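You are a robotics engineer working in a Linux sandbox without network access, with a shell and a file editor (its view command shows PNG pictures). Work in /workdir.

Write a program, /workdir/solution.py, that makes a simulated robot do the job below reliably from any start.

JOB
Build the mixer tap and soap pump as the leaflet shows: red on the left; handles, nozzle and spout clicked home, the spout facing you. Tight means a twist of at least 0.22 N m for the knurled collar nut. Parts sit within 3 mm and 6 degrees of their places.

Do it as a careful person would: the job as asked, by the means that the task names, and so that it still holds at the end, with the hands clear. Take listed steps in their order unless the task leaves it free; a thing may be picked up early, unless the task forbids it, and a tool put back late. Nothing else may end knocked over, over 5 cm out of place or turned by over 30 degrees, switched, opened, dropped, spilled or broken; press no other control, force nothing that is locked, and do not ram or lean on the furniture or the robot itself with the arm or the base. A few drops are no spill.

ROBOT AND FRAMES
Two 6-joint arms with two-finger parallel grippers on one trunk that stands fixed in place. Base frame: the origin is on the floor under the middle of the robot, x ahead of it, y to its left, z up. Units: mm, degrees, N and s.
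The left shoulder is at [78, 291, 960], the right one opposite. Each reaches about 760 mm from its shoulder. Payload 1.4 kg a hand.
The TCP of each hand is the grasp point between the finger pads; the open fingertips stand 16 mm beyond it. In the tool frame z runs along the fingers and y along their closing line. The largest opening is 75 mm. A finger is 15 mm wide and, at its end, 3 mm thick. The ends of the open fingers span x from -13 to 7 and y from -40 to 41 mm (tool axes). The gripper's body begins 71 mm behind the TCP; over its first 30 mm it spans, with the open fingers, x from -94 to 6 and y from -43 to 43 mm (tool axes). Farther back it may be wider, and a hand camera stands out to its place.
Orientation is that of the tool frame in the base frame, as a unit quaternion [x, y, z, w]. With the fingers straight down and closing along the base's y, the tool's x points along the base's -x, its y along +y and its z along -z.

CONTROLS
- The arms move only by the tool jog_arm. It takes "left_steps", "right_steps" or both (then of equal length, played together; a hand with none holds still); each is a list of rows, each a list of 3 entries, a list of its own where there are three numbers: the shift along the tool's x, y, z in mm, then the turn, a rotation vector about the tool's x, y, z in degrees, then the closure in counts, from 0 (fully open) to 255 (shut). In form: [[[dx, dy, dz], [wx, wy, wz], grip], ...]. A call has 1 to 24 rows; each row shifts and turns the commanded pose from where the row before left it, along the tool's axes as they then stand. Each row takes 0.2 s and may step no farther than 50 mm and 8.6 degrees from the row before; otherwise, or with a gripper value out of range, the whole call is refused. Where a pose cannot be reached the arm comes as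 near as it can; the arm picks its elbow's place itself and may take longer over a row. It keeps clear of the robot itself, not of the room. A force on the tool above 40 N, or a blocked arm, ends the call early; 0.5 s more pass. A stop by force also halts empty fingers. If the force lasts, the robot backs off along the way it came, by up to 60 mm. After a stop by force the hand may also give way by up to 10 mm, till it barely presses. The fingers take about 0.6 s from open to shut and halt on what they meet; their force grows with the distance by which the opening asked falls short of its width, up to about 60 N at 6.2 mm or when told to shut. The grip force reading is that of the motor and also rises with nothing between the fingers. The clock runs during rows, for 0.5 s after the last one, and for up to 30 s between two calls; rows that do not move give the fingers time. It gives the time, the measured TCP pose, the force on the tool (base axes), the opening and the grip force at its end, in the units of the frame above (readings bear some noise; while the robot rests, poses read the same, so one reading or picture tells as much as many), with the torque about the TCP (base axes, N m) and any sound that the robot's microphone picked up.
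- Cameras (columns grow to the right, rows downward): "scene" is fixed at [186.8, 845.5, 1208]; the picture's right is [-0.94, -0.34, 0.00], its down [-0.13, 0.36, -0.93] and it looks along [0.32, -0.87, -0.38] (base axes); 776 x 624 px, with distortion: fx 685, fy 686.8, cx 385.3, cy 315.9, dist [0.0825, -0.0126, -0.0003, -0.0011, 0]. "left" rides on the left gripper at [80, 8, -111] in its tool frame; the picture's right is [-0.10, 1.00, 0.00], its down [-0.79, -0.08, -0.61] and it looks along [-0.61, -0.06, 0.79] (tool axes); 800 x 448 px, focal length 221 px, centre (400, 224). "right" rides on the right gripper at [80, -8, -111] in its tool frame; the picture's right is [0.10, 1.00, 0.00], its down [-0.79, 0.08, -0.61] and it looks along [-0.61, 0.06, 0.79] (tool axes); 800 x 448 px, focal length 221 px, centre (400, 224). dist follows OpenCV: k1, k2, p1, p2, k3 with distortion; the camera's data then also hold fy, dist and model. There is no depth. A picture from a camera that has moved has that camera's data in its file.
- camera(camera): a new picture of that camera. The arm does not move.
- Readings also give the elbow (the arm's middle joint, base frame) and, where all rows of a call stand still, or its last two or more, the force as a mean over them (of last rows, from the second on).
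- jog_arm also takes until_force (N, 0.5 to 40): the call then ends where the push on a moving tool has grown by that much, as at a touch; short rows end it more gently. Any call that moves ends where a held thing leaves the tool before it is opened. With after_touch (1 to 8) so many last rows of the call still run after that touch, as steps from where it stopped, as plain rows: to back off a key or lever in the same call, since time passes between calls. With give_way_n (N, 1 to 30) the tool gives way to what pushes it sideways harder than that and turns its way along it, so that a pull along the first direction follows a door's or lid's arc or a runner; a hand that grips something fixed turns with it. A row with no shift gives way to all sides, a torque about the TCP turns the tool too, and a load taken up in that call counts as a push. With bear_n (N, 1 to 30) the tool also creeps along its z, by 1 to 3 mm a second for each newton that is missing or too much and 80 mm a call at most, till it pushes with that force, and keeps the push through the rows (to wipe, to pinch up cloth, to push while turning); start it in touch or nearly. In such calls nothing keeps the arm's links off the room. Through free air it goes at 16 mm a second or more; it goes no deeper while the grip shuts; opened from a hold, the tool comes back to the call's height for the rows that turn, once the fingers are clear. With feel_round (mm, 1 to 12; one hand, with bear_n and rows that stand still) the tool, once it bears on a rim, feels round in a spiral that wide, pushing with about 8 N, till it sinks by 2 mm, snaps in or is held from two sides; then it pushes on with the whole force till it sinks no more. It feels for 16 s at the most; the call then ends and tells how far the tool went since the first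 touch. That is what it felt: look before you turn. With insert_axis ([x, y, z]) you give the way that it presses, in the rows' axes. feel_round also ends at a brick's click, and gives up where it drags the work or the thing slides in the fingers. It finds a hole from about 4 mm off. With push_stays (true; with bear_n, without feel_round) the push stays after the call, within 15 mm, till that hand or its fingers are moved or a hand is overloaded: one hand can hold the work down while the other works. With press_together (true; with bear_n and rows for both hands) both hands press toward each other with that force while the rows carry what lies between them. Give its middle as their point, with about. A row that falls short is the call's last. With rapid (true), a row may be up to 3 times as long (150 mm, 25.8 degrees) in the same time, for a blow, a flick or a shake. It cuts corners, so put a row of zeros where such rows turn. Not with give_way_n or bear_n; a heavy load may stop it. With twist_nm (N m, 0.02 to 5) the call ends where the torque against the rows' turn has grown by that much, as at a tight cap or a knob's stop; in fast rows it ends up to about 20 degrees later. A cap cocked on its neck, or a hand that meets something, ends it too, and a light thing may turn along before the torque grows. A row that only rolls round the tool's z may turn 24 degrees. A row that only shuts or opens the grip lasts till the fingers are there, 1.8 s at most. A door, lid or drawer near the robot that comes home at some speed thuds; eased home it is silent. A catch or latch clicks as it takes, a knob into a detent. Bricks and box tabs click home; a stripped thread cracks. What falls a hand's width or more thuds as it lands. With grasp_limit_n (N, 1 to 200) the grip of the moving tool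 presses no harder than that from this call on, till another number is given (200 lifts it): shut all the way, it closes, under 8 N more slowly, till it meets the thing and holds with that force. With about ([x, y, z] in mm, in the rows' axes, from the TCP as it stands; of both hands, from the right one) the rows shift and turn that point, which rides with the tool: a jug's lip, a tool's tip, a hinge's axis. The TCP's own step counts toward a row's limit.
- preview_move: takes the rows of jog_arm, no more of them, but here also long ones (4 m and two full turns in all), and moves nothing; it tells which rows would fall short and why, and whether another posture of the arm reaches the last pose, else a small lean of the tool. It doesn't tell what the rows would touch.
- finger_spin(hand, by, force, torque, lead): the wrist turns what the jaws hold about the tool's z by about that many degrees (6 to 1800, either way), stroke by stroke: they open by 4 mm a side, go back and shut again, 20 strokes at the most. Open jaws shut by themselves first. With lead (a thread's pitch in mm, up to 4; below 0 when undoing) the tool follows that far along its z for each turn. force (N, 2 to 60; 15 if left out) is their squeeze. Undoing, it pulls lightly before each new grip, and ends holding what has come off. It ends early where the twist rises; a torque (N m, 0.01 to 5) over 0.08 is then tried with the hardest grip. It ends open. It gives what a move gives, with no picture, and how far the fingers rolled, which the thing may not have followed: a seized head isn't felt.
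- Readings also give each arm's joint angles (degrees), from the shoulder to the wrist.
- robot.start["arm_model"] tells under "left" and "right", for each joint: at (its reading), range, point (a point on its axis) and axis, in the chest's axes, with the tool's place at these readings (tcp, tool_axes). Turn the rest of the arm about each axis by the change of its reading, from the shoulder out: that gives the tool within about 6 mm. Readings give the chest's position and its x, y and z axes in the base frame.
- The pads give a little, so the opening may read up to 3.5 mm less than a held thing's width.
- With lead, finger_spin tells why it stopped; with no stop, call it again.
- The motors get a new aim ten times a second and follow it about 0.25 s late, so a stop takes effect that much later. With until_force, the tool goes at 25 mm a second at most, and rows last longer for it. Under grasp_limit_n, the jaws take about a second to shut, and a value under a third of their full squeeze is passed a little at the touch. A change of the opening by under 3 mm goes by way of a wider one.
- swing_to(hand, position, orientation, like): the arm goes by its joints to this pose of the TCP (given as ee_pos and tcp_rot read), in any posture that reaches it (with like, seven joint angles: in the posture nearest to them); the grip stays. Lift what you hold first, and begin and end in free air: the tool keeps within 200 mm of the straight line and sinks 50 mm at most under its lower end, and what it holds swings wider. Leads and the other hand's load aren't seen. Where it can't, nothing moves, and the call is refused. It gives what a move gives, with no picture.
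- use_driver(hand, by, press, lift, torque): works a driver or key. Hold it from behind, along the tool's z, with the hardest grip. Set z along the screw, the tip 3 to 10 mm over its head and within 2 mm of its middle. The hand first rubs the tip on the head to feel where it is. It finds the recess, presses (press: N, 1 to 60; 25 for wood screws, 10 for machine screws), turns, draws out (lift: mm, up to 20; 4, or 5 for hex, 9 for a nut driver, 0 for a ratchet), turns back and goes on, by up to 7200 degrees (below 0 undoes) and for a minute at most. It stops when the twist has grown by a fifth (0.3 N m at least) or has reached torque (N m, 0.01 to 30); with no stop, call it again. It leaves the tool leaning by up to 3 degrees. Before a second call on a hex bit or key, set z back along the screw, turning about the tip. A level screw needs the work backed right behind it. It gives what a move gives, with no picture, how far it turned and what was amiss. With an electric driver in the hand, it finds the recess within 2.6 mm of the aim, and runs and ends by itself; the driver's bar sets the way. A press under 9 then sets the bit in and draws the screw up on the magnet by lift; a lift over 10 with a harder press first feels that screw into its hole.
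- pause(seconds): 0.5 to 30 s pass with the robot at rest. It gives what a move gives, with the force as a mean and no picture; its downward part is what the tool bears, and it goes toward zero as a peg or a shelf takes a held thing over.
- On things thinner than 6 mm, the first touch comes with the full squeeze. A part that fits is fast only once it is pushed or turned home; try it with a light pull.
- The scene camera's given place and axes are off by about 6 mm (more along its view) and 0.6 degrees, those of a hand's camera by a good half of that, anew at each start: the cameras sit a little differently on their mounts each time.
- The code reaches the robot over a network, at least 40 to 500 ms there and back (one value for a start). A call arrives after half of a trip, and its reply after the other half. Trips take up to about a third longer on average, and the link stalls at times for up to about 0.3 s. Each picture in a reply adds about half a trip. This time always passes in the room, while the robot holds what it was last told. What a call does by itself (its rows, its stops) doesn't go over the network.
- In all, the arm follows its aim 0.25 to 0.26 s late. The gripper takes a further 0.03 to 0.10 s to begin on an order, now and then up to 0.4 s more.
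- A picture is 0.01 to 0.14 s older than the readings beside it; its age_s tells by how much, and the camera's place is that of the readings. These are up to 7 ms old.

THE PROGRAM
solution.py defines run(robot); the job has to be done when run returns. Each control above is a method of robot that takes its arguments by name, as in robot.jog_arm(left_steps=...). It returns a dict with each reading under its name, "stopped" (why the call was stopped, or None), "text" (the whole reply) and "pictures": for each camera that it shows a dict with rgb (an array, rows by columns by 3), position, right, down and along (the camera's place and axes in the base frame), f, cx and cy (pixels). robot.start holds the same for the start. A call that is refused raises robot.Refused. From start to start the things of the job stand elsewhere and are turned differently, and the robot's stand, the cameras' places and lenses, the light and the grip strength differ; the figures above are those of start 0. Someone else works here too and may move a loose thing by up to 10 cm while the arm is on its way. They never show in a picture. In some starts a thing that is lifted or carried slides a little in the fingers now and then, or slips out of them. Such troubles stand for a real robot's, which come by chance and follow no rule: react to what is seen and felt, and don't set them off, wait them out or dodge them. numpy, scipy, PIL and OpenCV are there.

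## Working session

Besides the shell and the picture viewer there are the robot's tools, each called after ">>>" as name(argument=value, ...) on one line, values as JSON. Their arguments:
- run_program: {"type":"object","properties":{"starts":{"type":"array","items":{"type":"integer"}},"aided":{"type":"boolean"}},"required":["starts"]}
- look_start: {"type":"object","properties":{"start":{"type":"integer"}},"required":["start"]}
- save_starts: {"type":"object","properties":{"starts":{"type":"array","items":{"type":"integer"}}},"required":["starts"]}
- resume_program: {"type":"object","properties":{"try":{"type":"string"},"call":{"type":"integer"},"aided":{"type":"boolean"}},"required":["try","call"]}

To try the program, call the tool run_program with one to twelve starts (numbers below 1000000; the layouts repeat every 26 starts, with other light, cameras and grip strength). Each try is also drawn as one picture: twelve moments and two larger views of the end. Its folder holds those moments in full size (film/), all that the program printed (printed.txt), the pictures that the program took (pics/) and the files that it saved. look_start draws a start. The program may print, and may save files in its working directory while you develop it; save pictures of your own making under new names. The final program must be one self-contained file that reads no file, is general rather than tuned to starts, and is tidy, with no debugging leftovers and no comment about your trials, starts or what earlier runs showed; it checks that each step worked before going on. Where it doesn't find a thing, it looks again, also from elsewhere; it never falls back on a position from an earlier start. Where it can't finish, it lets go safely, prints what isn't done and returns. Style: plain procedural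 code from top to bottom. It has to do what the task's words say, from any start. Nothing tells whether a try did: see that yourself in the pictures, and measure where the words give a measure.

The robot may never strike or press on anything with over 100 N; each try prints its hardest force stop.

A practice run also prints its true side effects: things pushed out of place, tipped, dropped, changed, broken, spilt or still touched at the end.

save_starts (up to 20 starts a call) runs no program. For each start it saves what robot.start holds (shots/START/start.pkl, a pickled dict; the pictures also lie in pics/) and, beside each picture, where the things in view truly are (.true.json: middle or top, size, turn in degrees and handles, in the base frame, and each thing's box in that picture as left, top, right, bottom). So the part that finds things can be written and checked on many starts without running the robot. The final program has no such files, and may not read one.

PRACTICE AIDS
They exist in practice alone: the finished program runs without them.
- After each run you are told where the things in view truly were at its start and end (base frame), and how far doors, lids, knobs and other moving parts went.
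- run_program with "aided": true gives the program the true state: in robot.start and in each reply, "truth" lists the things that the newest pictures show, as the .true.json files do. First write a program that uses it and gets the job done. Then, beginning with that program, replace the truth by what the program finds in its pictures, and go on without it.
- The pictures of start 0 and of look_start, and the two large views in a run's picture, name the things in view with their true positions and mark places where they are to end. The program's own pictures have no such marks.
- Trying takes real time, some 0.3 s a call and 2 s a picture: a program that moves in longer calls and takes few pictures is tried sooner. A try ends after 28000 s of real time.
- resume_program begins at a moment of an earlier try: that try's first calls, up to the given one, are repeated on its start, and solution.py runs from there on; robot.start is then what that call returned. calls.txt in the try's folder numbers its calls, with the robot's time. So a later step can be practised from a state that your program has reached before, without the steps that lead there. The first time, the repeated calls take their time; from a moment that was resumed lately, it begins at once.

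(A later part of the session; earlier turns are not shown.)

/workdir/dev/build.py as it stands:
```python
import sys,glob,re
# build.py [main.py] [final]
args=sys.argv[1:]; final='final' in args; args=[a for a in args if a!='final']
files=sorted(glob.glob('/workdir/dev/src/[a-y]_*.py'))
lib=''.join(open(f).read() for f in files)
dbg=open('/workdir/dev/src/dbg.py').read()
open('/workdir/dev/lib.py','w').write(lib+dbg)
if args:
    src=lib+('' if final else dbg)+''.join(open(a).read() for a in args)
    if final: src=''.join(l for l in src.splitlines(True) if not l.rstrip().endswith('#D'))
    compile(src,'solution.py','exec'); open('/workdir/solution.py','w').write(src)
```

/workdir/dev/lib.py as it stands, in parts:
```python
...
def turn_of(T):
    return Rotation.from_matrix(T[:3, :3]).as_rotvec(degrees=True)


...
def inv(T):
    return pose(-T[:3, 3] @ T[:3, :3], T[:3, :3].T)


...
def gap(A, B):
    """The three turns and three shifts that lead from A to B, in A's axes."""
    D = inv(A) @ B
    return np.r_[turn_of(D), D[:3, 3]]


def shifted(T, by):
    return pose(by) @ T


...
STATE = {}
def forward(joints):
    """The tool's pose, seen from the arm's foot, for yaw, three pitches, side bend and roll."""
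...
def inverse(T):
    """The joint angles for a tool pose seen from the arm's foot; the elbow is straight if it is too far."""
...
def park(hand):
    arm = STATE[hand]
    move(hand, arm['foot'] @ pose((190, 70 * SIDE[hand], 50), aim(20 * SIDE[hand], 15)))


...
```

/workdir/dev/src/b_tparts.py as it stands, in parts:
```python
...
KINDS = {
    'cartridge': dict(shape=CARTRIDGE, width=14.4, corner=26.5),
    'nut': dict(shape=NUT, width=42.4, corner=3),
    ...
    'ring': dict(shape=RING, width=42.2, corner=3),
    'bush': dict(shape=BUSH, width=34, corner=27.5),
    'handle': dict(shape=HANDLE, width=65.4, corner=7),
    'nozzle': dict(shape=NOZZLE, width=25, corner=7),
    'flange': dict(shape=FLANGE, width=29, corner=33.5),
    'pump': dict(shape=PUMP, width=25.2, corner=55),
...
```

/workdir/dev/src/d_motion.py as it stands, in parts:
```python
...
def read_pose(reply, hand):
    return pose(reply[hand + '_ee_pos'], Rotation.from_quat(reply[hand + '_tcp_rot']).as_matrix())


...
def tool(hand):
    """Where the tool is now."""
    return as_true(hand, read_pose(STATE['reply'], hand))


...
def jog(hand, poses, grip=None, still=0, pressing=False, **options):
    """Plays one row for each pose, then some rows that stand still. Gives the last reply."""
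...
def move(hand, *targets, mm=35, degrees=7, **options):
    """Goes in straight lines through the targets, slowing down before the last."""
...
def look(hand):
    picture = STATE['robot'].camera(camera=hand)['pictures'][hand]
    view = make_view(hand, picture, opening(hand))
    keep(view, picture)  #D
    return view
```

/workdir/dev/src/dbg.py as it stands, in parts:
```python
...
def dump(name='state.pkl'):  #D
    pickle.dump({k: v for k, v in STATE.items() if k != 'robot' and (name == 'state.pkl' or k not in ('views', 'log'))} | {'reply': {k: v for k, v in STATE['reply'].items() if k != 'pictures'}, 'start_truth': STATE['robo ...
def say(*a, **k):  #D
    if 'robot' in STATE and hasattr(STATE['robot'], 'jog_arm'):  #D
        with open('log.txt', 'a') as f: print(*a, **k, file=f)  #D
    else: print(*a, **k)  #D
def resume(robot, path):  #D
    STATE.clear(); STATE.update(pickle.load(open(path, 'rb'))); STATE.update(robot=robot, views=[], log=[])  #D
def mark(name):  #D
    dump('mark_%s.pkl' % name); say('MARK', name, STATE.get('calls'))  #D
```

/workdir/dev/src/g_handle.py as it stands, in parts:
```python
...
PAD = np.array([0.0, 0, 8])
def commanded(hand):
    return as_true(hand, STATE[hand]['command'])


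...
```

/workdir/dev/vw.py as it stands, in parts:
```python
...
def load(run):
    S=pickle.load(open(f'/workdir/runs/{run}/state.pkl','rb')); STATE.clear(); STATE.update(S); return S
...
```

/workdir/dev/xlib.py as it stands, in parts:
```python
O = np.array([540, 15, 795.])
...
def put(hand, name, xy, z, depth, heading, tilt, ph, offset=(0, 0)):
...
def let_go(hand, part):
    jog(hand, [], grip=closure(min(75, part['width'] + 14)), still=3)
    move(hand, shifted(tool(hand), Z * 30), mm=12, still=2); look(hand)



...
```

```bash
cd /workdir/dev; cat src/e_calibrate.py src/f_plan.py src/g_handle.py src/dbg.py xlib.py x2.py x3.py vw.py
```

```text
# ---------------------------------------------------------------- calibration

# How far the six joint readings, the arm's foot and the tool's frame may be off.
ERROR_SPREAD = np.array([1, 2, 2, 4, 3, 3, 3, 3, 6, 60, 60, 60, 0.4, 0.4, 0.4, 1, 1, 1.0])
PLAY = np.array([0.12, 0.12, 0.12, 0.6, 0.6, 0.6])


def set_up(robot):
    STATE.clear()
    STATE.update(robot=robot, reply=robot.start, built=[], loose={})
    for hand, side in SIDE.items():
        stand = pose(np.array(robot.start['chest position']) + [60, 300 * side, 0])
        axes = dict(right=[-0.0973 * side, 0.9952, 0], down=[-0.7871, -0.0771 * side, -0.612],
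                    along=[-0.6091, -0.0594 * side, 0.7909], position=[80.28, 7.8 * side, -110.55])
        STATE[hand] = dict(stand=stand, foot=stand, errors=np.zeros(18), sightings=[], grip=0,
                           given_mount=camera_pose(axes), mount=camera_pose(axes), command=read_pose(robot.start, hand))


def find_mount(hand, views):
    """Finds where the hand's camera really sits from the fingers' outline in its pictures."""
    arm = STATE[hand]
    given, bare = arm['given_mount'], silhouette(np.eye(4))
    views = [dict(tones=view['tones'], camera=given, mask=bare) for view in views]
    fingers, span = finger_shape(hand, 75), np.arange(-15, 15.1, 1.2)
    motions = motions_in(np.eye(4), grid([0], [0], [0], span, span[4:-4], span))
    start = motions[np.argmax(sum(sweep(view, fingers, motions, 1.5) for view in views))]
    T, score, _ = refine(views, fingers, start, given, [0.5] * 3 + [6] * 3, (4, 3, 2, 2), expected=np.eye(4))
    say('mount', hand, gap(given, inv(T) @ given), round(score, 2))  #D
    if score < 0.55:
        raise Unfinished(f'the {hand} camera does not show its fingers')
    arm['mount'] = inv(T) @ given


def assembly():
    return joined(TAP, *STATE['built'])


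def sight_tap(view, cover=shape(), rough=False):
    """Corrects a view's camera pose by the tap's outline and keeps it as a sighting. Tells if that worked."""
    tap, T, windows, spread = assembly(), np.eye(4), (5, 3, 2, 2), [1.5] * 3 + [5] * 3
    if rough:
        span = np.arange(-7, 7.1)
        motions = motions_in(view['camera'], grid(span, span, span, [0], [0], [0]))
        T, windows, spread = motions[np.argmax(sweep(view, tap, motions, 2, 8))], (10, 7, 5, 3, 2, 2), [6] * 3 + [20] * 3
    T, _, information = refine([view], tap, T, view['camera'], spread, windows, cover, 3.0)
    score = match(dict(view, camera=inv(T) @ view['camera']), tap, cover)
    say('   tap', view['hand'], gap(view['camera'], inv(T) @ view['camera']), round(score, 2))  #D
    if score < 0.35:
        return False
    view['camera'] = inv(T) @ view['camera']
    doubt = 4 * np.linalg.inv(information) + np.diag(PLAY ** 2)
    STATE[view['hand']]['sightings'].append((view['joints'], view['camera'], np.linalg.inv(np.linalg.cholesky(doubt))))
    return True


def fit_errors(hand):
    """Fits the errors of the arm's readings to all its sightings of the tap."""
    arm = STATE[hand]

    def misses(errors):
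        return np.concatenate([weight @ gap(camera, true_pose(hand, joints, errors) @ arm['mount'])
                               for joints, camera, weight in arm['sightings']] + [errors / ERROR_SPREAD])

    arm['errors'] = least_squares(misses, arm['errors'], loss='soft_l1', f_scale=2, x_scale=ERROR_SPREAD,
                                  max_nfev=12).x


def search_tap(view):
    """The tap's pose in a view whose camera pose is in the robot's base frame, or None."""
    found = []
    edge_maps(view, 3)
    for x, y, z in grid([480, 600], [-140, 0, 140], [775, 800, 825]):
        middle, span = pose((x, y, z)), np.arange(-72, 73, 6)
        motions = motions_in(middle, grid([0], [0], np.arange(-16, 17, 4), span, span, [0]))
        seen = dict(view, camera=inv(middle) @ view['camera'])
        scores = sweep(seen, TAP, inv(middle) @ motions @ middle, 3, 12)
        found.append((scores.max(), motions[scores.argmax()] @ middle))
    best, best_score = None, 0.4
    edge_maps(view, 0.5)
    for _, T in sorted(found, key=lambda f: -f[0])[:6]:
        seen = dict(view, camera=inv(T) @ view['camera'])
        fix = refine([seen], TAP, np.eye(4), np.eye(4), [5] * 3 + [25] * 3, (12, 9, 7, 5, 4, 3, 2, 2), spacing=3.0)[0]
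        seen['camera'] = inv(T @ fix) @ view['camera']
        score = match(seen, TAP) * np.all(np.abs(project(seen['camera'], grid([0], [-200, 110], [0])) - MIDDLE) < MIDDLE)
        say(round(score, 2), end=' ')  #D
        if score > best_score:
            best, best_score = T @ fix, score
    say('search', view['hand'], None if best is None else gap(np.eye(4), best), round(best_score, 2))  #D
    return best


def park(hand):
    arm = STATE[hand]
    move(hand, arm['foot'] @ pose((190, 70 * SIDE[hand], 50), aim(20 * SIDE[hand], 15)))


def calibrate(hand):
    """Finds the tap, then looks at it from several postures to learn the errors of the arm's readings."""
    arm, side = STATE[hand], SIDE[hand]
    for x, y, z, heading in ((400, 100, 1030, -15), (400, 0, 1030, 0), (380, 220, 1040, -35), (430, -80, 1030, -15)):
        move(hand, pose((x, y * side, z), aim(heading * side, 25)), grip=0, still=2)
        view = look(hand)
        tap = search_tap(view)
        if tap is not None:
            break
    else:
        raise Unfinished('the tap was not found')
    seen_from = inv(tap) @ view['camera']
    arm['foot'] = inv(pose(tap[:3, 3], turn(Z * heading_of(tap[:3, 0])))) @ arm['stand']
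    view['camera'], views = seen_from, [view]
    sight_tap(view)
    fit_errors(hand)
    for x, y, z, heading, tilt, lean in CALIBRATION_POSES:
        T = pose((x, y * side, z), aim(heading * side, tilt) @ turn(X * lean * side))
        if reachable(hand, T):
            move(hand, T, still=2)
            views.append(look(hand))
            if sight_tap(views[-1], rough=len(arm['sightings']) < 4):
                fit_errors(hand)
    if len(arm['sightings']) < 5:
        raise Unfinished(f'the {hand} camera lost sight of the tap')
    find_mount(hand, views[::2])
    fit_errors(hand)
    say('errors', hand, arm['errors'])  #D


CALIBRATION_POSES = ((-70, 70, 170, -15, 35, 0), (-40, 0, 150, 15, 40, 0), (-40, 140, 160, -70, 30, 0),
                     (-130, 60, 140, -10, 10, 0), (-150, 200, 130, -45, 25, 15), (-10, 260, 200, -65, 45, -15),
                     (-150, -60, 170, 25, 30, -10), (-30, 75, 130, -25, 35, 0))


# ---------------------------------------------------------------- keeping clear

# The table, the deck's legs and the leaflet on its stand.
FURNITURE = shape(boxes=[[-300, -900, -200, 700, 900, TABLE], [-60, -215, TABLE, 60, 125, -25]]
                  + [[150 + 0.55 * z, -240, TABLE, 450, 190, z + 20] for z in range(0, 300, 30)])


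def obstacles(without=None):
    things = [placed(part['shape'], part['pose']) for part in STATE['loose'].values() if part is not without]
    return joined(FURNITURE, assembly(), *things)


def clearance(hand, poses, width, room, load=None):
    """How near the hand, and the points of its load, come to the shape at these poses."""
    balls, radii = hand_balls(hand, width)
    if load is not None:
        balls, radii = np.vstack([balls, load]), np.r_[radii, np.zeros(len(load))]
    return np.min(distances(np.vstack([apply(T, balls) for T in poses]), room) - np.tile(radii, len(poses)))


def drawn_in(hand, T, height):
    """T raised to a height and drawn toward the arm's foot until the arm reaches it."""
    T = shifted(T, Z * max(0, height - T[2, 3]))
    for _ in range(30):
        if reachable(hand, T, elbow=34):
            break
        T = shifted(T, turn(Z * outward(hand, T[:3, 3])) @ X * -10)
    return T


def travel(hand, goal, load=None, width=None, room=None, margin=18, **options):
    """Goes to a pose by the lowest way that keeps the hand and its load clear."""
    start, width = tool(hand), opening(hand) if width is None else width
    room = obstacles() if room is None else room
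    ends = [clearance(hand, [T], width, room, load) - 1.5 for T in (start, goal)]
    best = None
    for height in (-100, 20, 60, 100, 140, 180, 220, 260, 300):
        stops = [start, drawn_in(hand, start, height), drawn_in(hand, goal, height), goal]
        legs = [between(A, B, 15, 6) for A, B in zip(stops, stops[1:])]
        if all(reachable(hand, T, elbow=26) for leg in legs for T in leg[::2]):
            spare = min(clearance(hand, leg, width, room, load) - min(margin, need)
                        for leg, need in zip(legs, (ends[0], margin, ends[1])))
            if best is None or spare > best[0]:
                best = spare, stops[1:]
            if spare >= 0:
                break
    say('   travel', goal[:3, 3], 'height', height, None if best is None else round(best[0], 1), np.round(ends, 1))  #D
    if best is None or best[0] < -12:
        raise Unfinished(f'the {hand} arm has no clear way')
    stops = [B for A, B in zip([start] + best[1], best[1]) if np.abs(gap(A, B)).max() > 0.5]
    return move(hand, *stops, **options) if stops else STATE['reply']


# ---------------------------------------------------------------- picking and placing

PAD = np.array([0.0, 0, 8])


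def commanded(hand):
    return as_true(hand, STATE[hand]['command'])


def grip_pose(part, heading, tilt, T=None):
    """The tool's pose for gripping an upright part."""
    T, axes = part['pose'] if T is None else T, aim(heading, tilt)
    height = part['corner'] + (axes @ (PAD - [6, 0, 16]))[2]
    return pose(apply(T, Z * height) - axes @ PAD, axes)


def surface_points(s):
    return np.vstack([outline(s, eye, 6.0)[0] for eye in (X * 900, Y * 900)])


def locate(view, part, span=8.0, cover=shape()):
    """Fits the pose of a standing part near where it is thought to be. Gives the pose and how well it matches."""
    T, steps = part['pose'], np.arange(-span, span + 0.1, 1.0)
    frame = pose(T[:3, 3])
    yaws = np.arange(-12, 13, 3) if part['kind'] in ('handle', 'nozzle') else [0]
    motions = motions_in(frame, grid([0], [0], yaws, steps, steps, [-2, 0, 2]))
    start = motions[np.argmax(sweep(view, placed(part['shape'], T), motions, 1.0, 1.5, cover))] @ T
    T = refine([view], part['shape'], start, frame, [0.4, 0.4, 20 if len(yaws) > 1 else 0.01, 20, 20, 1.5],
               (3, 2.5, 2, 2), cover, 1.0, expected=T)[0]
    return T, match(view, placed(part['shape'], T), cover)


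def in_hand(view, part):
    """Fits the pose of the held part in the tool's frame. Gives the pose and how well it matches."""
    view = dict(tones=view['tones'], camera=STATE[view['hand']]['mount'], mask=view['body'])
    held = part['held']
    ahead = unit(np.cross(Y, held[:3, 2]))
    frame = pose(PAD, np.c_[ahead, Y, np.cross(ahead, Y)])
    T = refine([view], part['shape'], held, frame, [0.7, 2.5, 3 if part['kind'] in ('handle', 'nozzle') else 0.01, 2, 0.7, 2],
               (4, 3, 2, 2), spacing=1.0)[0]
    score = match(view, placed(part['shape'], T))
    say('   in hand', gap(frame, T @ inv(held) @ frame), round(score, 2))  #D
    return T, score


def pick(hand, part, heading, tilt):
    wide = min(75, part['width'] + 20)
    travel(hand, shifted(grip_pose(part, heading, tilt), Z * 45), grip=closure(wide), still=2)
    for lift in (12, 0, 0):
        view = look(hand)
        T, score = locate(view, part)
        say('   locate', gap(part['pose'], T), round(score, 2))  #D
        part['pose'] = T
        goal = shifted(grip_pose(part, heading, tilt), Z * lift)
        if lift == 0 and np.linalg.norm(gap(goal, tool(hand))[3:]) < 1:
            break
        move(hand, goal @ inv(tool(hand)) @ commanded(hand), mm=15, still=2)
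    jog(hand, [], grip=255, still=3)
    if abs(opening(hand) + 2 - part['width']) > 3:
        raise Unfinished('no grip')
    part['held'] = inv(tool(hand)) @ part['pose']
    part['held'][1, 3] = 0


def line_up(hand, part, goal, rounds=5, tolerance=0.5):
    """Steers the held part to a pose by what the hand's camera sees of it and of the tap."""
    for _ in range(rounds):
        view = look(hand)
        part['held'] = in_hand(view, part)[0]
        sight_tap(view, placed(part['shape'], tool(hand) @ part['held']))
        now = view['camera'] @ inv(STATE[hand]['mount']) @ part['held']
        miss = gap(goal, now)
        say('   miss', miss)  #D
        if np.hypot(*miss[3:5]) < tolerance and np.hypot(*miss[:2]) < 1:
            break
        if np.abs(miss).max() > 25:
            raise Unfinished('the part is far off')
        move(hand, goal @ inv(now) @ commanded(hand), still=2)
    return now


def note(hand, options):  #D
    r = STATE['reply']; STATE['calls'] = STATE.get('calls', 0) + 1  #D
    STATE.setdefault('log', []).append(dict({k: v for k, v in r.items() if k != 'pictures'}, hand=hand, options=options, true=tool(hand), command=STATE[hand]['command'], call=STATE['calls']))  #D
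    T = tool(hand); extra = [l for l in r['text'].split('\n') if not l.startswith(('time_s', 'left', 'right', 'chest', 'truth'))]  #D
    say(' ', STATE['calls'], hand[0], r['time_s'], T[:3, 3].round(1), 'h%.0f t%.1f' % (heading_of(T[:3, 1]) - 90, np.degrees(np.arccos(-T[2, 2]))), 'lag', gap(STATE[hand]['command'], read_pose(r, hand))[3:].round(1), 'F', r.get(hand + '_mean force', r[hand + '_force']), 'M', r[hand + '_moment'], 'w', r[hand + '_gripper_width'], r[hand + '_finger_force'], options or '', r['stopped'] or '', ' | '.join(extra)[:300])  #D
def keep(view, picture):  #D
    STATE['calls'] = STATE.get('calls', 0) + 1; view['call'] = STATE['calls']  #D
    STATE.setdefault('views', []).append(dict(call=STATE['calls'], tag=STATE.get('tag'), hand=view['hand'], joints=view['joints'], width=view['width'], camera=view['camera'], picture=dict(picture, rgb=None), png=cv2.imencode('.png', np.asarray(picture['rgb']))[1]))  #D
def dump(name='state.pkl'):  #D
    pickle.dump({k: v for k, v in STATE.items() if k != 'robot' and (name == 'state.pkl' or k not in ('views', 'log'))} | {'reply': {k: v for k, v in STATE['reply'].items() if k != 'pictures'}, 'start_truth': STATE['robot'].start.get('truth')}, open(name, 'wb'))  #D
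def say(*a, **k):  #D
    if 'robot' in STATE and hasattr(STATE['robot'], 'jog_arm'):  #D
        with open('log.txt', 'a') as f: print(*a, **k, file=f)  #D
    else: print(*a, **k)  #D
def resume(robot, path):  #D
    STATE.clear(); STATE.update(pickle.load(open(path, 'rb'))); STATE.update(robot=robot, views=[], log=[])  #D
def mark(name):  #D
    dump('mark_%s.pkl' % name); say('MARK', name, STATE.get('calls'))  #D


O = np.array([540, 15, 795.])
def from_truth(truth):
    for k, t in truth.items():
        kind = k[0].split()[-1]
        c = np.array(t['centre']) - O; c[2] = t['foot_top_z'][0] - O[2]; yaw = t['yaw'] - 90
        if kind == 'nozzle': c = c - turn(Z * yaw) @ X * 21.5
        if kind in KINDS:
            name = k[0].split()[0] + ' ' + kind if kind in ('cartridge', 'handle') else kind
            while name in STATE['loose']: name += '2'
            STATE['loose'][name] = dict(KINDS[kind], kind=kind, pose=pose(c, turn(Z * yaw)))
    STATE['loose']['rack'] = dict(shape=shape(boxes=[[-200, -320, TABLE, -140, -260, -34], [-130, -320, TABLE, -70, -260, -4], [-60, -320, TABLE, 0, -260, -20]]), pose=np.eye(4))
    STATE['loose']['spout'] = dict(shape=rod([[-30, -290, -60], [-30, -290, 120], [12, -325, 150], [55, -361, 120], [55, -361, 80]], [12, 20, 20, 20, 12]), pose=np.eye(4))


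def put(hand, name, xy, z, depth, heading, tilt, ph, offset=(0, 0)):
    part = STATE['loose'][name]; STATE['tag'] = name
    pick(hand, part, ph, tilt)
    del STATE['loose'][name]
    move(hand, shifted(commanded(hand), Z * (70 if name == 'pump' else 35)), mm=12, still=2)
    part['held'] = in_hand(look(hand), part)[0]
    yaw = heading_of(part['pose'][:3, 0]) + heading - ph
    goal = pose((xy[0] + offset[0], xy[1] + offset[1], z + 4), turn(Z * yaw))
    travel(hand, shifted(goal, Z * 12) @ inv(part['held']), load=apply(part['held'], surface_points(part['shape'])), still=2)
    line_up(hand, part, shifted(goal, Z * 6), 1)
    now = line_up(hand, part, goal)
    z0 = tool(hand)[2, 3] - now[2, 3]
    mark(name.replace(' ', '_'))
    for i in range(depth // 4):
        r = move(hand, shifted(commanded(hand), -Z * 4), mm=2, still=3)
        say('      base z', round(tool(hand)[2, 3] - z0, 1))
        if r['stopped'] or r[hand + '_mean force'][2] > 15: break
    look(hand)
    return part, goal


def let_go(hand, part):
    jog(hand, [], grip=closure(min(75, part['width'] + 14)), still=3)
    move(hand, shifted(tool(hand), Z * 30), mm=12, still=2); look(hand)



def start_aided(robot):
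    set_up(robot)
    truth = {}
    def collect(r):
        for t in r.get('truth', []):
            if 'centre' in t: truth[t['name'], tuple(t['centre'])] = t
    collect(robot.start)
    for h in SIDE: park(h)
    for h in SIDE:
        calibrate(h); collect(STATE['reply']); park(h)
    from_truth(truth); STATE['truth'] = truth; mark('calibrated')


O = np.array([540, 15, 795.])
def from_truth(truth):
    for k, t in truth.items():
        kind = k[0].split()[-1]
        c = np.array(t['centre']) - O; c[2] = t['foot_top_z'][0] - O[2]; yaw = t['yaw'] - 90
        if kind == 'nozzle': c = c - turn(Z * yaw) @ X * 21.5
        if kind in KINDS:
            name = k[0].split()[0] + ' ' + kind if kind in ('cartridge', 'handle') else kind
            while name in STATE['loose']: name += '2'
            STATE['loose'][name] = dict(KINDS[kind], kind=kind, pose=pose(c, turn(Z * yaw)))
    STATE['loose']['rack'] = dict(shape=shape(boxes=[[-200, -320, TABLE, -140, -260, -34], [-130, -320, TABLE, -70, -260, -4], [-60, -320, TABLE, 0, -260, -20]]), pose=np.eye(4))
    STATE['loose']['spout'] = dict(shape=rod([[-30, -290, -60], [-30, -290, 120], [12, -325, 150], [55, -361, 120], [55, -361, 80]], [12, 20, 20, 20, 12]), pose=np.eye(4))


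def put(hand, name, xy, z, depth, heading, tilt, ph, offset=(0, 0)):
    part = STATE['loose'][name]; STATE['tag'] = name
    pick(hand, part, ph, tilt)
    del STATE['loose'][name]
    move(hand, shifted(commanded(hand), Z * (70 if name == 'pump' else 35)), mm=12, still=2)
    part['held'] = in_hand(look(hand), part)[0]
    yaw = heading_of(part['pose'][:3, 0]) + heading - ph
    goal = pose((xy[0] + offset[0], xy[1] + offset[1], z + 4), turn(Z * yaw))
    travel(hand, shifted(goal, Z * 12) @ inv(part['held']), load=apply(part['held'], surface_points(part['shape'])), still=2)
    line_up(hand, part, shifted(goal, Z * 6), 1)
    now = line_up(hand, part, goal)
    z0 = tool(hand)[2, 3] - now[2, 3]
    mark(name.replace(' ', '_'))
    for i in range(depth // 4):
        r = move(hand, shifted(commanded(hand), -Z * 4), mm=2, still=3)
        say('      base z', round(tool(hand)[2, 3] - z0, 1))
        if r['stopped'] or r[hand + '_mean force'][2] > 15: break
    look(hand)
    return part, goal


def let_go(hand, part):
    jog(hand, [], grip=closure(min(75, part['width'] + 14)), still=3)
    move(hand, shifted(tool(hand), Z * 30), mm=12, still=2); look(hand)


def run(robot):
    set_up(robot)
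    truth = {}
    def collect(r):
        for t in r.get('truth', []):
            if 'centre' in t: truth[t['name'], tuple(t['centre'])] = t
    collect(robot.start)
    try:
        for h in SIDE: park(h)
        for h in SIDE:
            calibrate(h); collect(STATE['reply']); park(h)
        from_truth(truth); mark('calibrated')
        let_go('right', put('right', 'flange', (0, -170), 0, 44, 16, 35, 0)[0])
        let_go('right', put('right', 'bush', (0, 0), 62.2, 44, 33, 35, -20)[0])
        move('right', shifted(tool('right'), [-60, -60, 60])); park('right')
        let_go('left', put('left', 'red cartridge', (0, 75), 62, 48, -24, 35, 10)[0])
        look('left')
    finally:
        dump()


def run(robot):
    try:
        start_aided(robot); h = 'right'
        part = STATE['loose']['flange']; STATE['tag'] = 'flange'
        travel(h, shifted(grip_pose(part, 0, 35), Z * 45), grip=closure(49), still=2)
        T, sc = locate(look(h), part); say('loc', gap(part['pose'], T), sc); part['pose'] = T
        for fwd, up, tilt in ((-5, 0, 35), (-2, 1, 35), (1, 1, 35), (0, 0, 12)):
            say('TEST', fwd, up, tilt)
            goal = shifted(grip_pose(part, 0, tilt), [fwd, 0, up])
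            move(h, shifted(goal, Z * 25), grip=closure(45), still=2); move(h, goal, mm=10, still=2)
            move(h, goal @ inv(tool(h)) @ commanded(h), still=2)
            v = look(h); T, sc = locate(v, part); say('loc', gap(part['pose'], T), sc)
            for lim in (7, 25, 200): jog(h, [], grip=255, still=3, grasp_limit_n=lim, pressing=True)
            look(h)
            jog(h, [], grip=closure(45), still=3); move(h, shifted(goal, Z * 25))
        say('PRESS'); STATE['tag'] = 'press'
        for head, lean in ((16, 0), (70, 0)):
            T = pose((-25, -140, 20), aim(head, 35)); travel(h, T, grip=255, still=2); look(h)
            for i in range(12):
                r = move(h, shifted(commanded(h), -Z * 4), still=3, pressing=True)
                if r['stopped'] or r[h + '_mean force'][2] > 14: break
            look(h); move(h, shifted(T, Z * 30), mm=10, still=2)
    except Unfinished as e: print(e)
    finally: dump()
from lib import *
def load(run):
    S=pickle.load(open(f'/workdir/runs/{run}/state.pkl','rb')); STATE.clear(); STATE.update(S); return S
def rgb_of(v): return cv2.imdecode(v['png'],1)
def view_of(v): return make_view(v['hand'],dict(v['picture'],rgb=rgb_of(v)),v['width'])
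def virtual(rgb,cam,P,half,px=500,gam=.7):
    """upright virtual camera looking at P; half = half field in mm. returns image and projector"""
    e=cam[:3,3]; z=unit(P-e); x=unit(np.cross(z,Z)); y=np.cross(z,x); f=px/2/half*np.linalg.norm(P-e)
    g=(grid(np.arange(px),np.arange(px))-(px-1)/2)/f
    uv=project(cam,e+100*(z+g[:,1:]*x+g[:,:1]*y)).reshape(px,px,2).astype(np.float32)
    im=cv2.remap((255*(rgb/255.)**gam).astype(np.uint8),uv[...,0],uv[...,1],cv2.INTER_CUBIC)[...,::-1].copy()
    def pr(Q):
        q=(np.asarray(Q,float)-e)@np.c_[x,y,z]; return q[...,:2]/q[...,2:]*f+(px-1)/2
    return im,pr
def dots(im,uv,c=(255,255,0),r=1):
    for u in uv: cv2.circle(im,tuple(np.round(u*16).astype(int)),int(16*r),c,-1,cv2.LINE_AA,4)
def sheet(ims,cols,out='/workdir/pics/a.png'):
    ims=list(ims)
    while len(ims)%cols: ims.append(np.zeros_like(ims[0]))
    cv2.imwrite(out,np.vstack([np.hstack(ims[i:i+cols]) for i in range(0,len(ims),cols)]))
def label(im,s,y=15): cv2.putText(im,str(s),(4,y),0,.5,(0,255,255),1,cv2.LINE_AA); return im
O=np.array([540,15,796.])
```

```bash
cd /workdir; ls; ls start0 start0/pics runs runs/009_start0 shots | head -120; cat runs/009_start0/log.txt | tail -75 | cut -c1-220
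```

```text
dev
pics
runs
shots
solution.py
start0
runs:
002_start1
004_start0
005_start0
005_start3
005_start9
006_start1
006_start25
006_start9
007_start0
007_start9
008_start0
009_start0

runs/009_start0:
calls.txt
film
film.png
log.txt
mark_calibrated.pkl
pics
printed.txt
solution.py
state.pkl

shots:
0
1
10
11
12
13
14
15
16
17
18
19
2
20
21
22
23
24
25
3
4
5
6
7
8
9

start0:
pics

start0/pics:
000_left.json
000_left.png
000_right.json
000_right.png
000_scene.json
000_scene.png
  22 r 47.2 [-71.5 -70.4 171.5] h15 t34.9 lag [ 0.5 -0.  -2.1] F [-0.72, -0.38, -0.17] M [-0.04, -0.02, 0.02] w 74.9 0.0   
   tap right [ 0.18  0.13  0.18  2.04 -1.57 -0.93] 0.67
  24 r 50.0 [-41.1   0.6 150.6] h-15 t39.9 lag [ 0.5  0.3 -1.2] F [-1.23, -1.38, -0.36] M [0.01, 0.01, 0.0] w 74.9 0.1   
   tap right [-0.48  0.01 -0.19  1.81 -1.84  1.27] 0.62
  26 r 54.5 [ -38.8 -139.5  160.5] h70 t29.9 lag [-0.9 -1.  -0.1] F [-2.0, -0.18, -0.62] M [-0.02, -0.03, -0.05] w 74.9 0.1   
   tap right [ 0.04  0.01 -0.59  0.17  1.1   0.11] 0.67
  28 r 58.3 [-129.5  -60.2  139.8] h10 t10.2 lag [-0.4 -0.2  0.4] F [-0.45, 0.29, 0.23] M [0.01, 0.0, 0.03] w 74.9 0.0   
   tap right [-0.28 -0.07 -0.04  0.17 -0.16 -0.8 ] 0.63
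  30 r 61.2 [-149.8 -199.2  128.5] h51 t28.7 lag [-0.  -0.   1.6] F [0.39, 0.48, -0.01] M [0.01, 0.01, 0.01] w 74.9 0.1   
   tap right [ 0.04  0.18  0.11 -0.81  0.42  0.19] 0.52
  32 r 63.9 [ -10.6 -258.7  200.3] h54 t46.7 lag [-0.9  1.1  0.1] F [-1.37, 0.23, 0.3] M [0.0, 0.04, 0.01] w 74.9 0.1   
   tap right [-0.15  0.01  0.32  0.7  -1.15  1.32] 0.58
  34 r 66.7 [-29.6 -74.2 130.4] h25 t35.1 lag [-0.9  0.5  0.1] F [-1.4, -0.7, -0.26] M [0.02, 0.0, 0.03] w 74.9 0.0   
   tap right [ 0.03  0.03 -0.    0.24 -0.5  -0.31] 0.66
mount right [-0.26 -0.09 -0.09  0.9  -2.75 -0.31] 0.72
errors right [  0.06   0.13   0.45  -1.87   0.88  -2.94  -0.26  -0.32   2.24   2.83 -31.1   -6.34  -0.08   0.     0.1   -0.31  -0.45  -0.62]
  36 r 72.2 [-302.6 -365.5  222.8] h-22 t15.0 lag [0.3 0.9 1.1] F [-0.2, 0.5, -0.6] M [-0.03, -0.03, -0.04] w 74.9 0.1   
MARK calibrated 36
   travel [-174.59 -290.     38.05] height -100 23.0 [241.3  39.5]
  37 r 74.9 [-174.6 -289.8   38.5] h-0 t35.0 lag [-0.2  0.2 -0.3] F [-0.21, 0.11, 0.31] M [0.0, 0.0, 0.01] w 49.1 0.1   
loc [-0.71 -1.23  0.    0.77  1.37 -1.61] 0.6065772773393177
TEST -5 0 35
  39 r 76.4 [-179.2 -292.3   16.9] h-0 t35.0 lag [-0.5 -0.4 -0.3] F [-0.33, 0.34, 0.49] M [-0.02, 0.02, -0.03] w 45.2 0.1   
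  40 r 78.2 [-179.2 -292.5   -8.1] h-0 t34.9 lag [-0.4 -0.6 -0.3] F [-0.14, 0.01, 0.77] M [-0.05, 0.07, 0.0] w 45.2 0.1   
  41 r 79.4 [-179.5 -291.3   -8.3] h0 t34.9 lag [-0.5  0.1 -0.7] F [-0.58, -0.22, 0.3] M [-0.01, 0.01, -0.04] w 45.2 0.0   
loc [-0.41  0.18  0.01 -4.7  -1.07 -0.65] 0.36850575542520797
  43 r 82.2 [-176.4 -291.2   -7.3] h-0 t35.6 lag [-3.7 -0.1  0.4] F [-1.11, -0.31, 3.68] M [0.04, 0.0, 0.05] w 27.7 9.2 {'grasp_limit_n': 7}  
  44 r 83.3 [-176.4 -292.1   -7. ] h0 t35.8 lag [-3.8 -0.9  0.1] F [-0.83, -0.38, 4.84] M [-0.01, 0.04, -0.01] w 27.4 21.9 {'grasp_limit_n': 25}  
  45 r 84.5 [-176.4 -291.2   -7.2] h-0 t36.0 lag [-3.7 -0.1  0.3] F [-1.33, -0.27, 6.72] M [0.05, 0.15, 0.02] w 26.9 58.0 {'grasp_limit_n': 200}  
  47 r 86.1 [-177.9 -292.1   -7.9] h0 t35.6 lag [-2.  -0.8  0. ] F [0.02, -0.16, 1.22] M [0.0, 0.01, 0.01] w 44.8 0.0   
  48 r 86.9 [-179.4 -292.8   15.4] h-0 t35.0 lag [ 0.6 -0.9  0.9] F [0.1, -0.2, -0.7] M [0.02, -0.02, -0.03] w 44.8 0.0   
TEST -2 1 35
  49 r 88.0 [-175.7 -291.7   17. ] h0 t35.1 lag [-0.4  0.2  0.8] F [-0.83, 0.22, -0.05] M [0.03, 0.01, 0.0] w 44.8 0.1   
  50 r 89.8 [-176.4 -292.3   -6.8] h0 t34.8 lag [-0.4 -0.4 -0.7] F [-0.41, -0.25, 0.84] M [0.0, 0.0, -0.04] w 44.8 0.1   
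  51 r 91.0 [-175.7 -291.5   -7.1] h0 t35.2 lag [-1.3  0.  -0.6] F [0.0, -0.23, -0.11] M [-0.03, 0.03, 0.01] w 44.8 0.1   
loc [-0.03 -0.47 -0.    1.68 -0.83  1.68] 0.3787436455753239
  53 r 93.8 [-175.3 -291.5   -7.1] h-0 t35.6 lag [-1.6  0.  -0.4] F [-0.94, -0.4, 2.8] M [0.0, 0.06, 0.0] w 27.6 10.1 {'grasp_limit_n': 7}  
  54 r 95.0 [-175.2 -291.5   -6.8] h0 t35.4 lag [-1.9 -0.  -0.6] F [-0.51, -0.3, 0.85] M [0.04, -0.06, 0.0] w 27.1 22.2 {'grasp_limit_n': 25}  
  55 r 96.1 [-175.3 -291.8   -7.1] h-0 t35.6 lag [-1.6 -0.3 -0.4] F [-0.45, -0.02, 2.12] M [0.02, -0.04, 0.01] w 26.8 57.9 {'grasp_limit_n': 200}  
  57 r 97.7 [-175.6 -290.9   -7.3] h-0 t35.2 lag [-1.4  0.5 -0.5] F [-0.57, -0.03, 0.42] M [-0.01, 0.01, -0.01] w 44.9 0.1   
  58 r 98.5 [-176.1 -291.2   18.9] h-0 t35.1 lag [-1.2  0.6 -1.1] F [0.0, 0.4, -2.0] M [0.01, 0.0, 0.0] w 44.9 0.0   
TEST 1 1 35
  59 r 99.6 [-173.2 -290.5   18.5] h-0 t35.1 lag [-0.9  1.3 -0.8] F [-0.95, -0.32, 0.05] M [0.04, 0.01, 0.02] w 44.9 0.1   
  60 r 101.4 [-172.9 -291.8   -6.2] h-0 t35.0 lag [-1.2  0.1 -0.9] F [-0.13, -0.02, 0.69] M [-0.01, 0.03, 0.02] w 44.9 0.0   
  61 r 102.6 [-173.2 -291.8   -8.3] h0 t34.8 lag [-1.   0.2 -0.2] F [-0.2, 0.13, 0.66] M [-0.02, -0.01, 0.02] w 44.9 0.1   
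loc [ 0.05 -0.6  -0.01  2.07  1.33  1.87] 0.4145719820534904
  63 r 105.3 [-170.7 -292.1   -6.7] h0 t35.5 lag [-4.  -0.2 -0. ] F [0.28, 0.1, 0.28] M [0.0, -0.04, 0.03] w 27.4 9.2 {'grasp_limit_n': 7}  
  64 r 106.5 [-171.  -291.4   -6.8] h0 t35.4 lag [-3.7  0.5 -0.1] F [0.41, -0.18, 0.43] M [0.0, 0.02, 0.01] w 27.0 21.8 {'grasp_limit_n': 25}  
  65 r 107.7 [-171.  -291.5   -6.8] h0 t35.4 lag [-3.7  0.4 -0.1] F [-0.22, -0.23, 0.24] M [0.01, -0.01, 0.02] w 26.6 58.5 {'grasp_limit_n': 200}  
  67 r 109.2 [-171.  -291.6   -6.8] h0 t35.4 lag [-3.7  0.3 -0.1] F [0.01, -0.17, -0.05] M [-0.01, 0.01, -0.02] w 44.6 0.1   
  68 r 110.2 [-172.7 -291.4   18. ] h-0 t35.1 lag [-1.   0.4 -0.1] F [1.9, -0.6, -1.5] M [0.01, -0.01, 0.03] w 44.6 0.0   
TEST 0 0 12
  69 r 112.2 [-171.  -291.7   17.5] h-0 t12.1 lag [-0.6  0.1 -0.6] F [-1.17, 0.15, 0.22] M [0.02, 0.01, -0.03] w 44.6 0.1   
  70 r 114.0 [-169.9 -291.9   -6.8] h-0 t11.9 lag [-1.9 -0.1 -1.1] F [-0.11, -0.22, 0.59] M [0.0, -0.01, 0.01] w 44.6 0.1   
  71 r 115.2 [-172.7 -292.1   -9.6] h-0 t11.9 lag [-0.5 -0.2 -0. ] F [0.5, -0.48, 0.42] M [-0.01, 0.02, -0.01] w 44.6 0.1   
loc [ 0.34 -0.07 -0.01  0.28 -0.09 -0.43] 0.5870285296457395
  73 r 117.9 [-173.4 -291.9   -6.8] h0 t12.0 lag [-0.3 -0.  -2.9] F [-0.48, -0.08, 4.23] M [-0.05, 0.04, 0.03] w 27.6 9.5 {'grasp_limit_n': 7} stopped in row 3 (right hand): the held thing left the tool; the commanded po
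  74 r 119.1 [-173.4 -292.    -7. ] h0 t12.0 lag [ 0.  -0.1  0.2] F [0.05, 0.08, 2.29] M [-0.03, 0.04, 0.03] w 27.4 22.1 {'grasp_limit_n': 25}  
  75 r 120.3 [-173.3 -292.    -6.8] h0 t12.1 lag [-0.1 -0.1  0. ] F [-0.22, -0.06, 0.98] M [-0.03, 0.0, 0.0] w 26.9 58.3 {'grasp_limit_n': 200}  
  77 r 121.8 [-172.8 -290.8   -7.1] h0 t12.1 lag [-0.6  1.1  0.5] F [-0.12, 0.3, 0.64] M [0.04, 0.01, 0.0] w 44.8 0.0   
  78 r 122.6 [-172.1 -290.8   15.4] h0 t12.0 lag [0.8 1.2 1.2] F [0.5, 0.0, -1.0] M [0.04, -0.06, 0.01] w 44.8 0.0   
PRESS
   travel [ -25. -140.   20.] height 100 1.5 [13.4  1.4]
  79 r 126.6 [ -25.8 -140.    19.5] h16 t35.1 lag [0.9 0.3 0.1] F [-0.43, -0.13, 0.2] M [0.02, 0.02, -0.01] w 0.1 42.2   
  81 r 128.1 [ -25.9 -140.1   17.9] h16 t35.1 lag [-0.3  0.1 -2. ] F [-2.16, -0.71, 5.63] M [0.0, 0.04, 0.0] w 0.1 42.1   
  82 r 129.5 [ -26.2 -139.9   17. ] h16 t35.0 lag [-1.9  0.2 -4.8] F [-5.81, -2.08, 13.1] M [-0.01, 0.07, -0.01] w 0.1 42.2   
  83 r 130.9 [ -26.  -140.2   15.9] h16 t34.9 lag [-3.5 -0.2 -7.2] F [-10.09, -3.61, 19.23] M [0.04, 0.09, -0.01] w 0.1 42.4   
  85 r 133.2 [ -25.5 -140.2   48. ] h16 t34.9 lag [1.5 0.1 1.4] F [0.16, -0.07, -0.66] M [0.01, 0.0, 0.04] w 0.1 42.2   
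   travel [ -25. -140.   20.] height 260 1.5 [29.3 -4.6]
  86 r 139.1 [ -24.6 -140.3   19.7] h70 t34.8 lag [ 0.3 -0.5  0.1] F [0.1, -0.3, 0.3] M [-0.02, -0.04, 0.05] w 0.1 41.7   
  87 r 139.8 [ -24.6 -140.3   19.7] h70 t34.8 lag [ 0.3 -0.5  0.1] F [-0.06, -0.09, 0.25] M [-0.01, -0.02, 0.0] w 0.1 42.3   
  89 r 141.4 [ -25.1 -140.3   18.1] h70 t34.8 lag [-0.9 -0.  -1.9] F [-0.54, -1.4, 6.35] M [-0.02, -0.02, -0.01] w 0.1 41.9   
  90 r 142.8 [ -25.7 -139.6   17.3] h70 t35.3 lag [-3.   0.7 -4.3] F [-2.27, -3.36, 13.18] M [-0.05, 0.07, 0.02] w 0.1 42.2   
  91 r 144.2 [ -25.9 -139.7   16.3] h70 t35.5 lag [-4.6  0.8 -6.9] F [-3.42, -4.26, 15.78] M [-0.07, 0.03, 0.04] w 0.1 42.3   
  93 r 146.5 [ -26.  -139.5   47. ] h70 t35.1 lag [1.5 1.2 2.6] F [0.53, -0.06, -0.57] M [0.08, 0.03, 0.02] w 0.1 41.7   
```

View /workdir/start0/pics/000_scene.png

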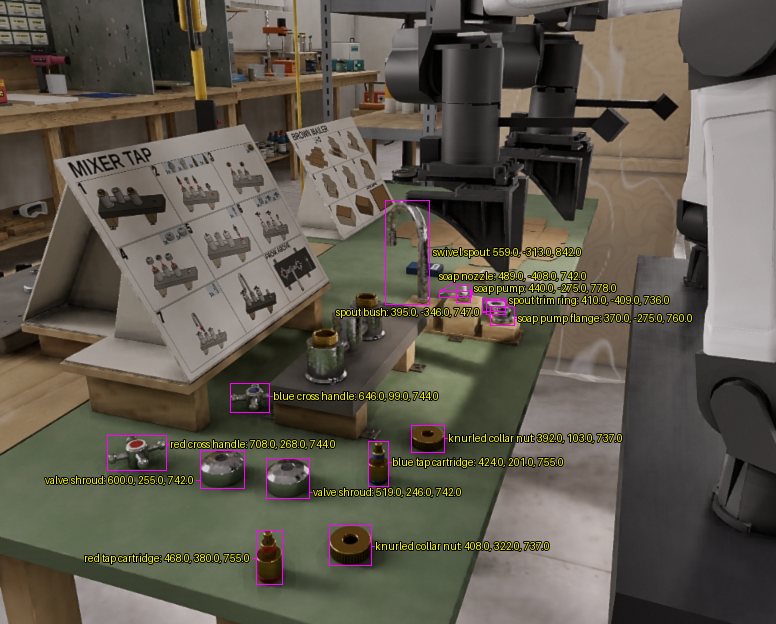

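```bash
cd /workdir/dev; cat > k1.py <<'E'
from vw import *
S=load('009_start0'); 
def jac(q):
    T=forward(q); J=np.zeros((6,6))
    for i in range(6):
        d=np.zeros(6); d[i]=.01; U=forward(q+d)
        J[:3,i]=(U[:3,3]-T[:3,3])/1000/np.radians(.01); J[3:,i]=np.radians(turn_of(U@inv(T)))/np.radians(.01)
    return J
A=[];B=[]
for l in S['log']:
    h=l['hand']; st=S[h]['stand']
    q=inverse(inv(st)@read_pose(l,h)); qc=inverse(inv(st)@l['command'])
    F=np.r_[l.get(h+'_mean force',l[h+'_force']),l[h+'_moment']]
    tau=jac(q).T@F
    if l['call']>40: print(l['call'],(q-qc).round(2),tau.round(2), l[h+'_joint angles'] if l['call']==41 else '', q if l['call']==41 else '')
    A.append(np.radians(q-qc));B.append(tau)
A=np.array(A);B=np.array(B)
print((A*B).sum(0)/(A*A).sum(0))
E
python3 k1.py; cat /workdir/runs/009_start0/calls.txt | sed -n 30,40p | cut -c1-200
```

```text
41 [ 0.05 -0.15 -0.31  0.7  -0.1  -0.19] [-0.09  0.03  0.2   0.12 -0.06 -0.02] [6.8, 11.9, 0.0, 149.0, -14.1, 94.5, 2.6] [  6.77  11.9  149.07 -14.08  -4.46  -2.57]
43 [ 0.16  0.01 -0.39 -0.07 -0.44 -0.17] [-0.02 -0.86 -0.37 -0.11 -0.01  0.04]  
44 [-0.09 -0.12 -0.23 -0.27 -0.2   0.02] [-0.11 -1.2  -0.71 -0.24 -0.11  0.02]  
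45 [ 0.18 -0.09 -0.03 -0.7  -0.48 -0.16] [-0.03 -1.56 -0.84 -0.22 -0.03  0.01]  
47 [-0.06 -0.11  0.03 -0.4  -0.17  0.09] [-0.04 -0.34 -0.27 -0.11 -0.03  0.02]  
48 [-0.07  0.23  0.11 -0.35 -0.14  0.15] [-0.09  0.17  0.13  0.03 -0.03 -0.03]  
49 [ 0.01  0.19  0.   -0.33  0.06  0.14] [ 0.09  0.14  0.35  0.19  0.07 -0.03]  
50 [-0.04 -0.16 -0.27  0.65 -0.    0.18] [-0.11 -0.16 -0.01  0.02 -0.07 -0.02]  
51 [ 0.03 -0.19 -0.23  0.39  0.01  0.28] [-0.06  0.07  0.07  0.05 -0.05  0.04]  
53 [ 0.13 -0.19  0.03 -0.2  -0.24  0.04] [-0.1  -0.58 -0.17  0.01 -0.07  0.02]  
54 [ 0.11 -0.2  -0.23  0.28 -0.18  0.15] [-0.08 -0.21 -0.03 -0.02 -0.02 -0.01]  
55 [ 0.06 -0.19  0.04 -0.21 -0.2   0.1 ] [ 0.01 -0.58 -0.34 -0.15  0.    0.  ]  
57 [ 0.3  -0.11 -0.29  0.42 -0.38  0.01] [-0.   -0.01  0.16  0.1  -0.01 -0.  ]  
58 [ 0.29 -0.28 -0.11  0.28 -0.35 -0.14] [ 0.12  0.57  0.5   0.18  0.09 -0.03]  
59 [ 0.44 -0.19 -0.08  0.18 -0.47 -0.38] [-0.06  0.14  0.4   0.22  0.    0.01]  
60 [ 0.23 -0.25 -0.21  0.47 -0.49 -0.29] [ 0.02 -0.15 -0.07 -0.   -0.    0.02]  
61 [ 0.07 -0.02 -0.41  0.64 -0.1  -0.1 ] [ 0.07 -0.17 -0.08 -0.03  0.01  0.02]  
63 [-0.02 -0.14 -0.36 -0.03 -0.09  0.03] [ 0.05 -0.17 -0.23 -0.13  0.02  0.02]  
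64 [ 0.21 -0.12 -0.43  0.15 -0.29 -0.03] [-0.06 -0.18 -0.25 -0.11 -0.03  0.02]  
65 [ 0.11 -0.13 -0.41  0.13 -0.09  0.14] [-0.05 -0.04  0.04  0.02 -0.02  0.02]  
67 [ 0.09 -0.13 -0.41  0.12 -0.08  0.15] [-0.07  0.03  0.03  0.02 -0.05 -0.  ]  
68 [ 0.   -0.04 -0.09 -0.02  0.1  -0.11] [-0.2   0.15 -0.37 -0.28 -0.09  0.05]  
69 [ 0.11 -0.07 -0.1   0.09 -0.24 -0.26] [ 0.05  0.12  0.42  0.29  0.06 -0.04]  
70 [ 0.06  0.16 -0.7   0.69 -0.22 -0.22] [-0.06 -0.16 -0.07  0.02 -0.04  0.02]  
71 [ 0.14  0.27 -0.47  0.5  -0.43 -0.35] [-0.17 -0.18 -0.25 -0.09 -0.1   0.01]  
73 [ 0.15 -0.38 -0.31  0.86 -0.31 -0.14] [ 0.02 -1.1  -0.53  0.16 -0.06  0.05]  
74 [-0.02  0.03  0.02 -0.05  0.    0.02] [ 0.05 -0.63 -0.4   0.03 -0.02  0.03]  
75 [-0.02 -0.07  0.1  -0.15 -0.    0.02] [-0.01 -0.24 -0.08  0.06 -0.04  0.01]  
77 [-0.    0.08 -0.01 -0.21  0.32 -0.14] [ 0.1  -0.16 -0.07  0.03  0.09 -0.02]  
78 [ 0.08  0.1   0.25 -0.35  0.25 -0.05] [-0.    0.15 -0.06 -0.19  0.03  0.  ]  
79 [-0.01 -0.1   0.34 -0.3   0.08 -0.19] [ 0.01 -0.02  0.11  0.09  0.02 -0.02]  
81 [-0.02 -0.41  0.24  0.11  0.09 -0.18] [ 0.05 -2.27 -0.88  0.01 -0.02  0.  ]  
82 [ 0.02 -0.82  0.12  0.64  0.07 -0.21] [ 0.06 -5.16 -1.74  0.2  -0.09  0.02]  
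83 [-0.04 -1.12 -0.17  1.34  0.12 -0.18] [ 0.11 -7.34 -1.98  0.65 -0.09  0.  ]  
85 [-0.05  0.12  0.28 -0.36  0.13 -0.16] [-0.02  0.29  0.17  0.03  0.01  0.03]  
86 [ 0.06 -0.02  0.06 -0.2  -0.4  -0.37] [-0.11 -0.18 -0.12 -0.05 -0.05  0.07]  
87 [ 0.06 -0.02  0.06 -0.2  -0.4  -0.37] [-0.03 -0.12 -0.06 -0.01 -0.01  0.01]  
89 [ 0.01 -0.19 -0.23  0.47 -0.16 -0.25] [-0.56 -2.87 -1.53 -0.18  0.06  0.01]  
90 [-0.07 -0.6  -0.16  0.7   0.35 -0.39] [-1.12 -5.65 -2.63  0.02  0.17 -0.06]  
91 [-0.13 -1.01 -0.12  0.98  0.5  -0.48] [-1.31 -6.69 -2.94  0.14  0.21 -0.05]  
93 [ 0.02  0.13  0.55 -0.72  0.15 -0.6 ] [-0.1   0.21  0.02 -0.07  0.02  0.01]  
[ 11.85 261.56  19.47   8.18   3.85   0.8 ]
30 61.2 s jog_arm
31 61.3 s camera
32 63.9 s jog_arm
33 64.0 s camera
34 66.7 s jog_arm
35 66.8 s camera
36 72.2 s jog_arm
37 74.9 s jog_arm
38 75.0 s camera
39 76.4 s jog_arm
40 78.2 s jog_arm
```

```bash
cd /workdir/dev; python3 - <<'E'
import re
p='src/g_handle.py'; s=open(p).read()
s=s.replace("PAD = np.array([0.0, 0, 8])","PAD, CORNER = np.array([0.5, 0, 14]), np.array([7, 0, 17.5])")
s=s.replace("(axes @ (PAD - [6, 0, 16]))[2]","(axes @ (PAD - CORNER))[2]")
s=s.replace("""    jog(hand, [], grip=255, still=3)
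""","""    for force in (7, 25, 200):
        jog(hand, [], grip=255, still=2, grasp_limit_n=force)
""")
s=s.replace("for lift in (12, 0, 0):","for lift in (20, 0):")
s=s.replace("""        if lift == 0 and np.linalg.norm(gap(goal, tool(hand))[3:]) < 1:
            break
""","")
s=s.replace("""    for force in (7""","""    if np.linalg.norm(gap(goal, tool(hand))[3:]) > 1:
        move(hand, goal @ inv(tool(hand)) @ commanded(hand), still=2)
    for force in (7""")
open(p,'w').write(s)
p='src/b_tparts.py'; s=open(p).read()
s=s.replace("corner=26.5","corner=25.5").replace("corner=33.5","corner=33").replace("corner=27.5","corner=26.5")
open(p,'w').write(s)
E
cat >> xlib.py <<'E'


def tell(name):
    for t in STATE['reply'].get('truth', []):
        if name in t['name'] and 'centre' in t: say('      TRUTH', t['name'], np.array(t['centre']) - O, 'tilt', t.get('tilt'), 'yaw', t.get('yaw'), np.array(t['foot_top_z']) - O[2])
E
cat > x2.py <<'E'


def run(robot):
    resume(robot, '/workdir/runs/009_start0/mark_calibrated.pkl')
    try:
        let_go('right', put('right', 'flange', (0, -170), 0, 44, 16, 35, 0)[0]); mark('flange_done')
        let_go('right', put('right', 'bush', (0, 0), 62.2, 44, 33, 35, -20)[0])
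        move('right', shifted(tool('right'), [-60, -60, 60])); park('right'); mark('bush_done')
        let_go('left', put('left', 'red cartridge', (0, 75), 62, 48, -24, 35, 10)[0]); mark('red_done')
        look('left')
    except Unfinished as e: print(e)
    finally:
        dump()
E
python3 build.py xlib.py x2.py
```

```text
(no output)
```

>>> resume_program(try="009_start0", call=36, aided=true)

```text
start 0: the program ran to its end; ended at 227 s after 109 calls; force stops 0; side effects: none; picture: runs/010_start0/film.png
truly, at the start (base frame, mm): red tap cartridge middle [468.0, 380.0, 755.0], turned -70.0 degrees; valve shroud middle [600.0, 255.0, 742.0], turned -60.0 degrees; blue tap cartridge middle [424.0, 201.0, 755.0], turned -74.0 degrees; valve shroud middle [519.0, 246.0, 742.0], turned -111.0 degrees; spout bush middle [395.0, -346.0, 747.0], turned -61.0 degrees; spout trim ring middle [410.0, -409.0, 736.0], turned -80.0 degrees; soap pump flange middle [370.0, -275.0, 760.0], turned -90.0 degrees; soap pump middle [440.0, -275.0, 778.0], turned -90.0 degrees; knurled collar nut middle [408.0, 322.0, 737.0], turned -112.0 degrees; red cross handle middle [708.0, 268.0, 744.0], turned -38.0 degrees; knurled collar nut middle [392.0, 103.0, 737.0], turned -87.0 degrees; blue cross handle middle [646.0, 99.0, 744.0], turned -62.0 degrees; swivel spout middle [559.0, -313.0, 842.0], turned 50.0 degrees; soap nozzle middle [489.0, -408.0, 742.0], turned 82.0 degrees
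truly, at the end (base frame, mm): red tap cartridge middle [465.0, 383.0, 755.0], turned -65.0 degrees; valve shroud middle [600.0, 255.0, 742.0], turned -60.0 degrees; blue tap cartridge middle [424.0, 201.0, 755.0], turned -74.0 degrees; valve shroud middle [519.0, 246.0, 742.0], turned -111.0 degrees; spout bush middle [540.0, 15.0, 848.0], turned -9.0 degrees; spout trim ring middle [410.0, -409.0, 736.0], turned -80.0 degrees; soap pump flange middle [567.0, -147.0, 817.0], turned -74.0 degrees; soap pump middle [440.0, -275.0, 778.0], turned -90.0 degrees; knurled collar nut middle [408.0, 322.0, 737.0], turned -112.0 degrees; red cross handle middle [708.0, 268.0, 744.0], turned -38.0 degrees; knurled collar nut middle [392.0, 103.0, 737.0], turned -87.0 degrees; blue cross handle middle [646.0, 99.0, 744.0], turned -62.0 degrees; swivel spout middle [559.0, -313.0, 842.0], turned 50.0 degrees; soap nozzle middle [489.0, -408.0, 742.0], turned 82.0 degrees; leaflet middle [771.0, -10.0, 943.0], turned -90.0 degrees; concrete sample middle [380.0, -575.0, 738.0], turned -87.0 degrees
```

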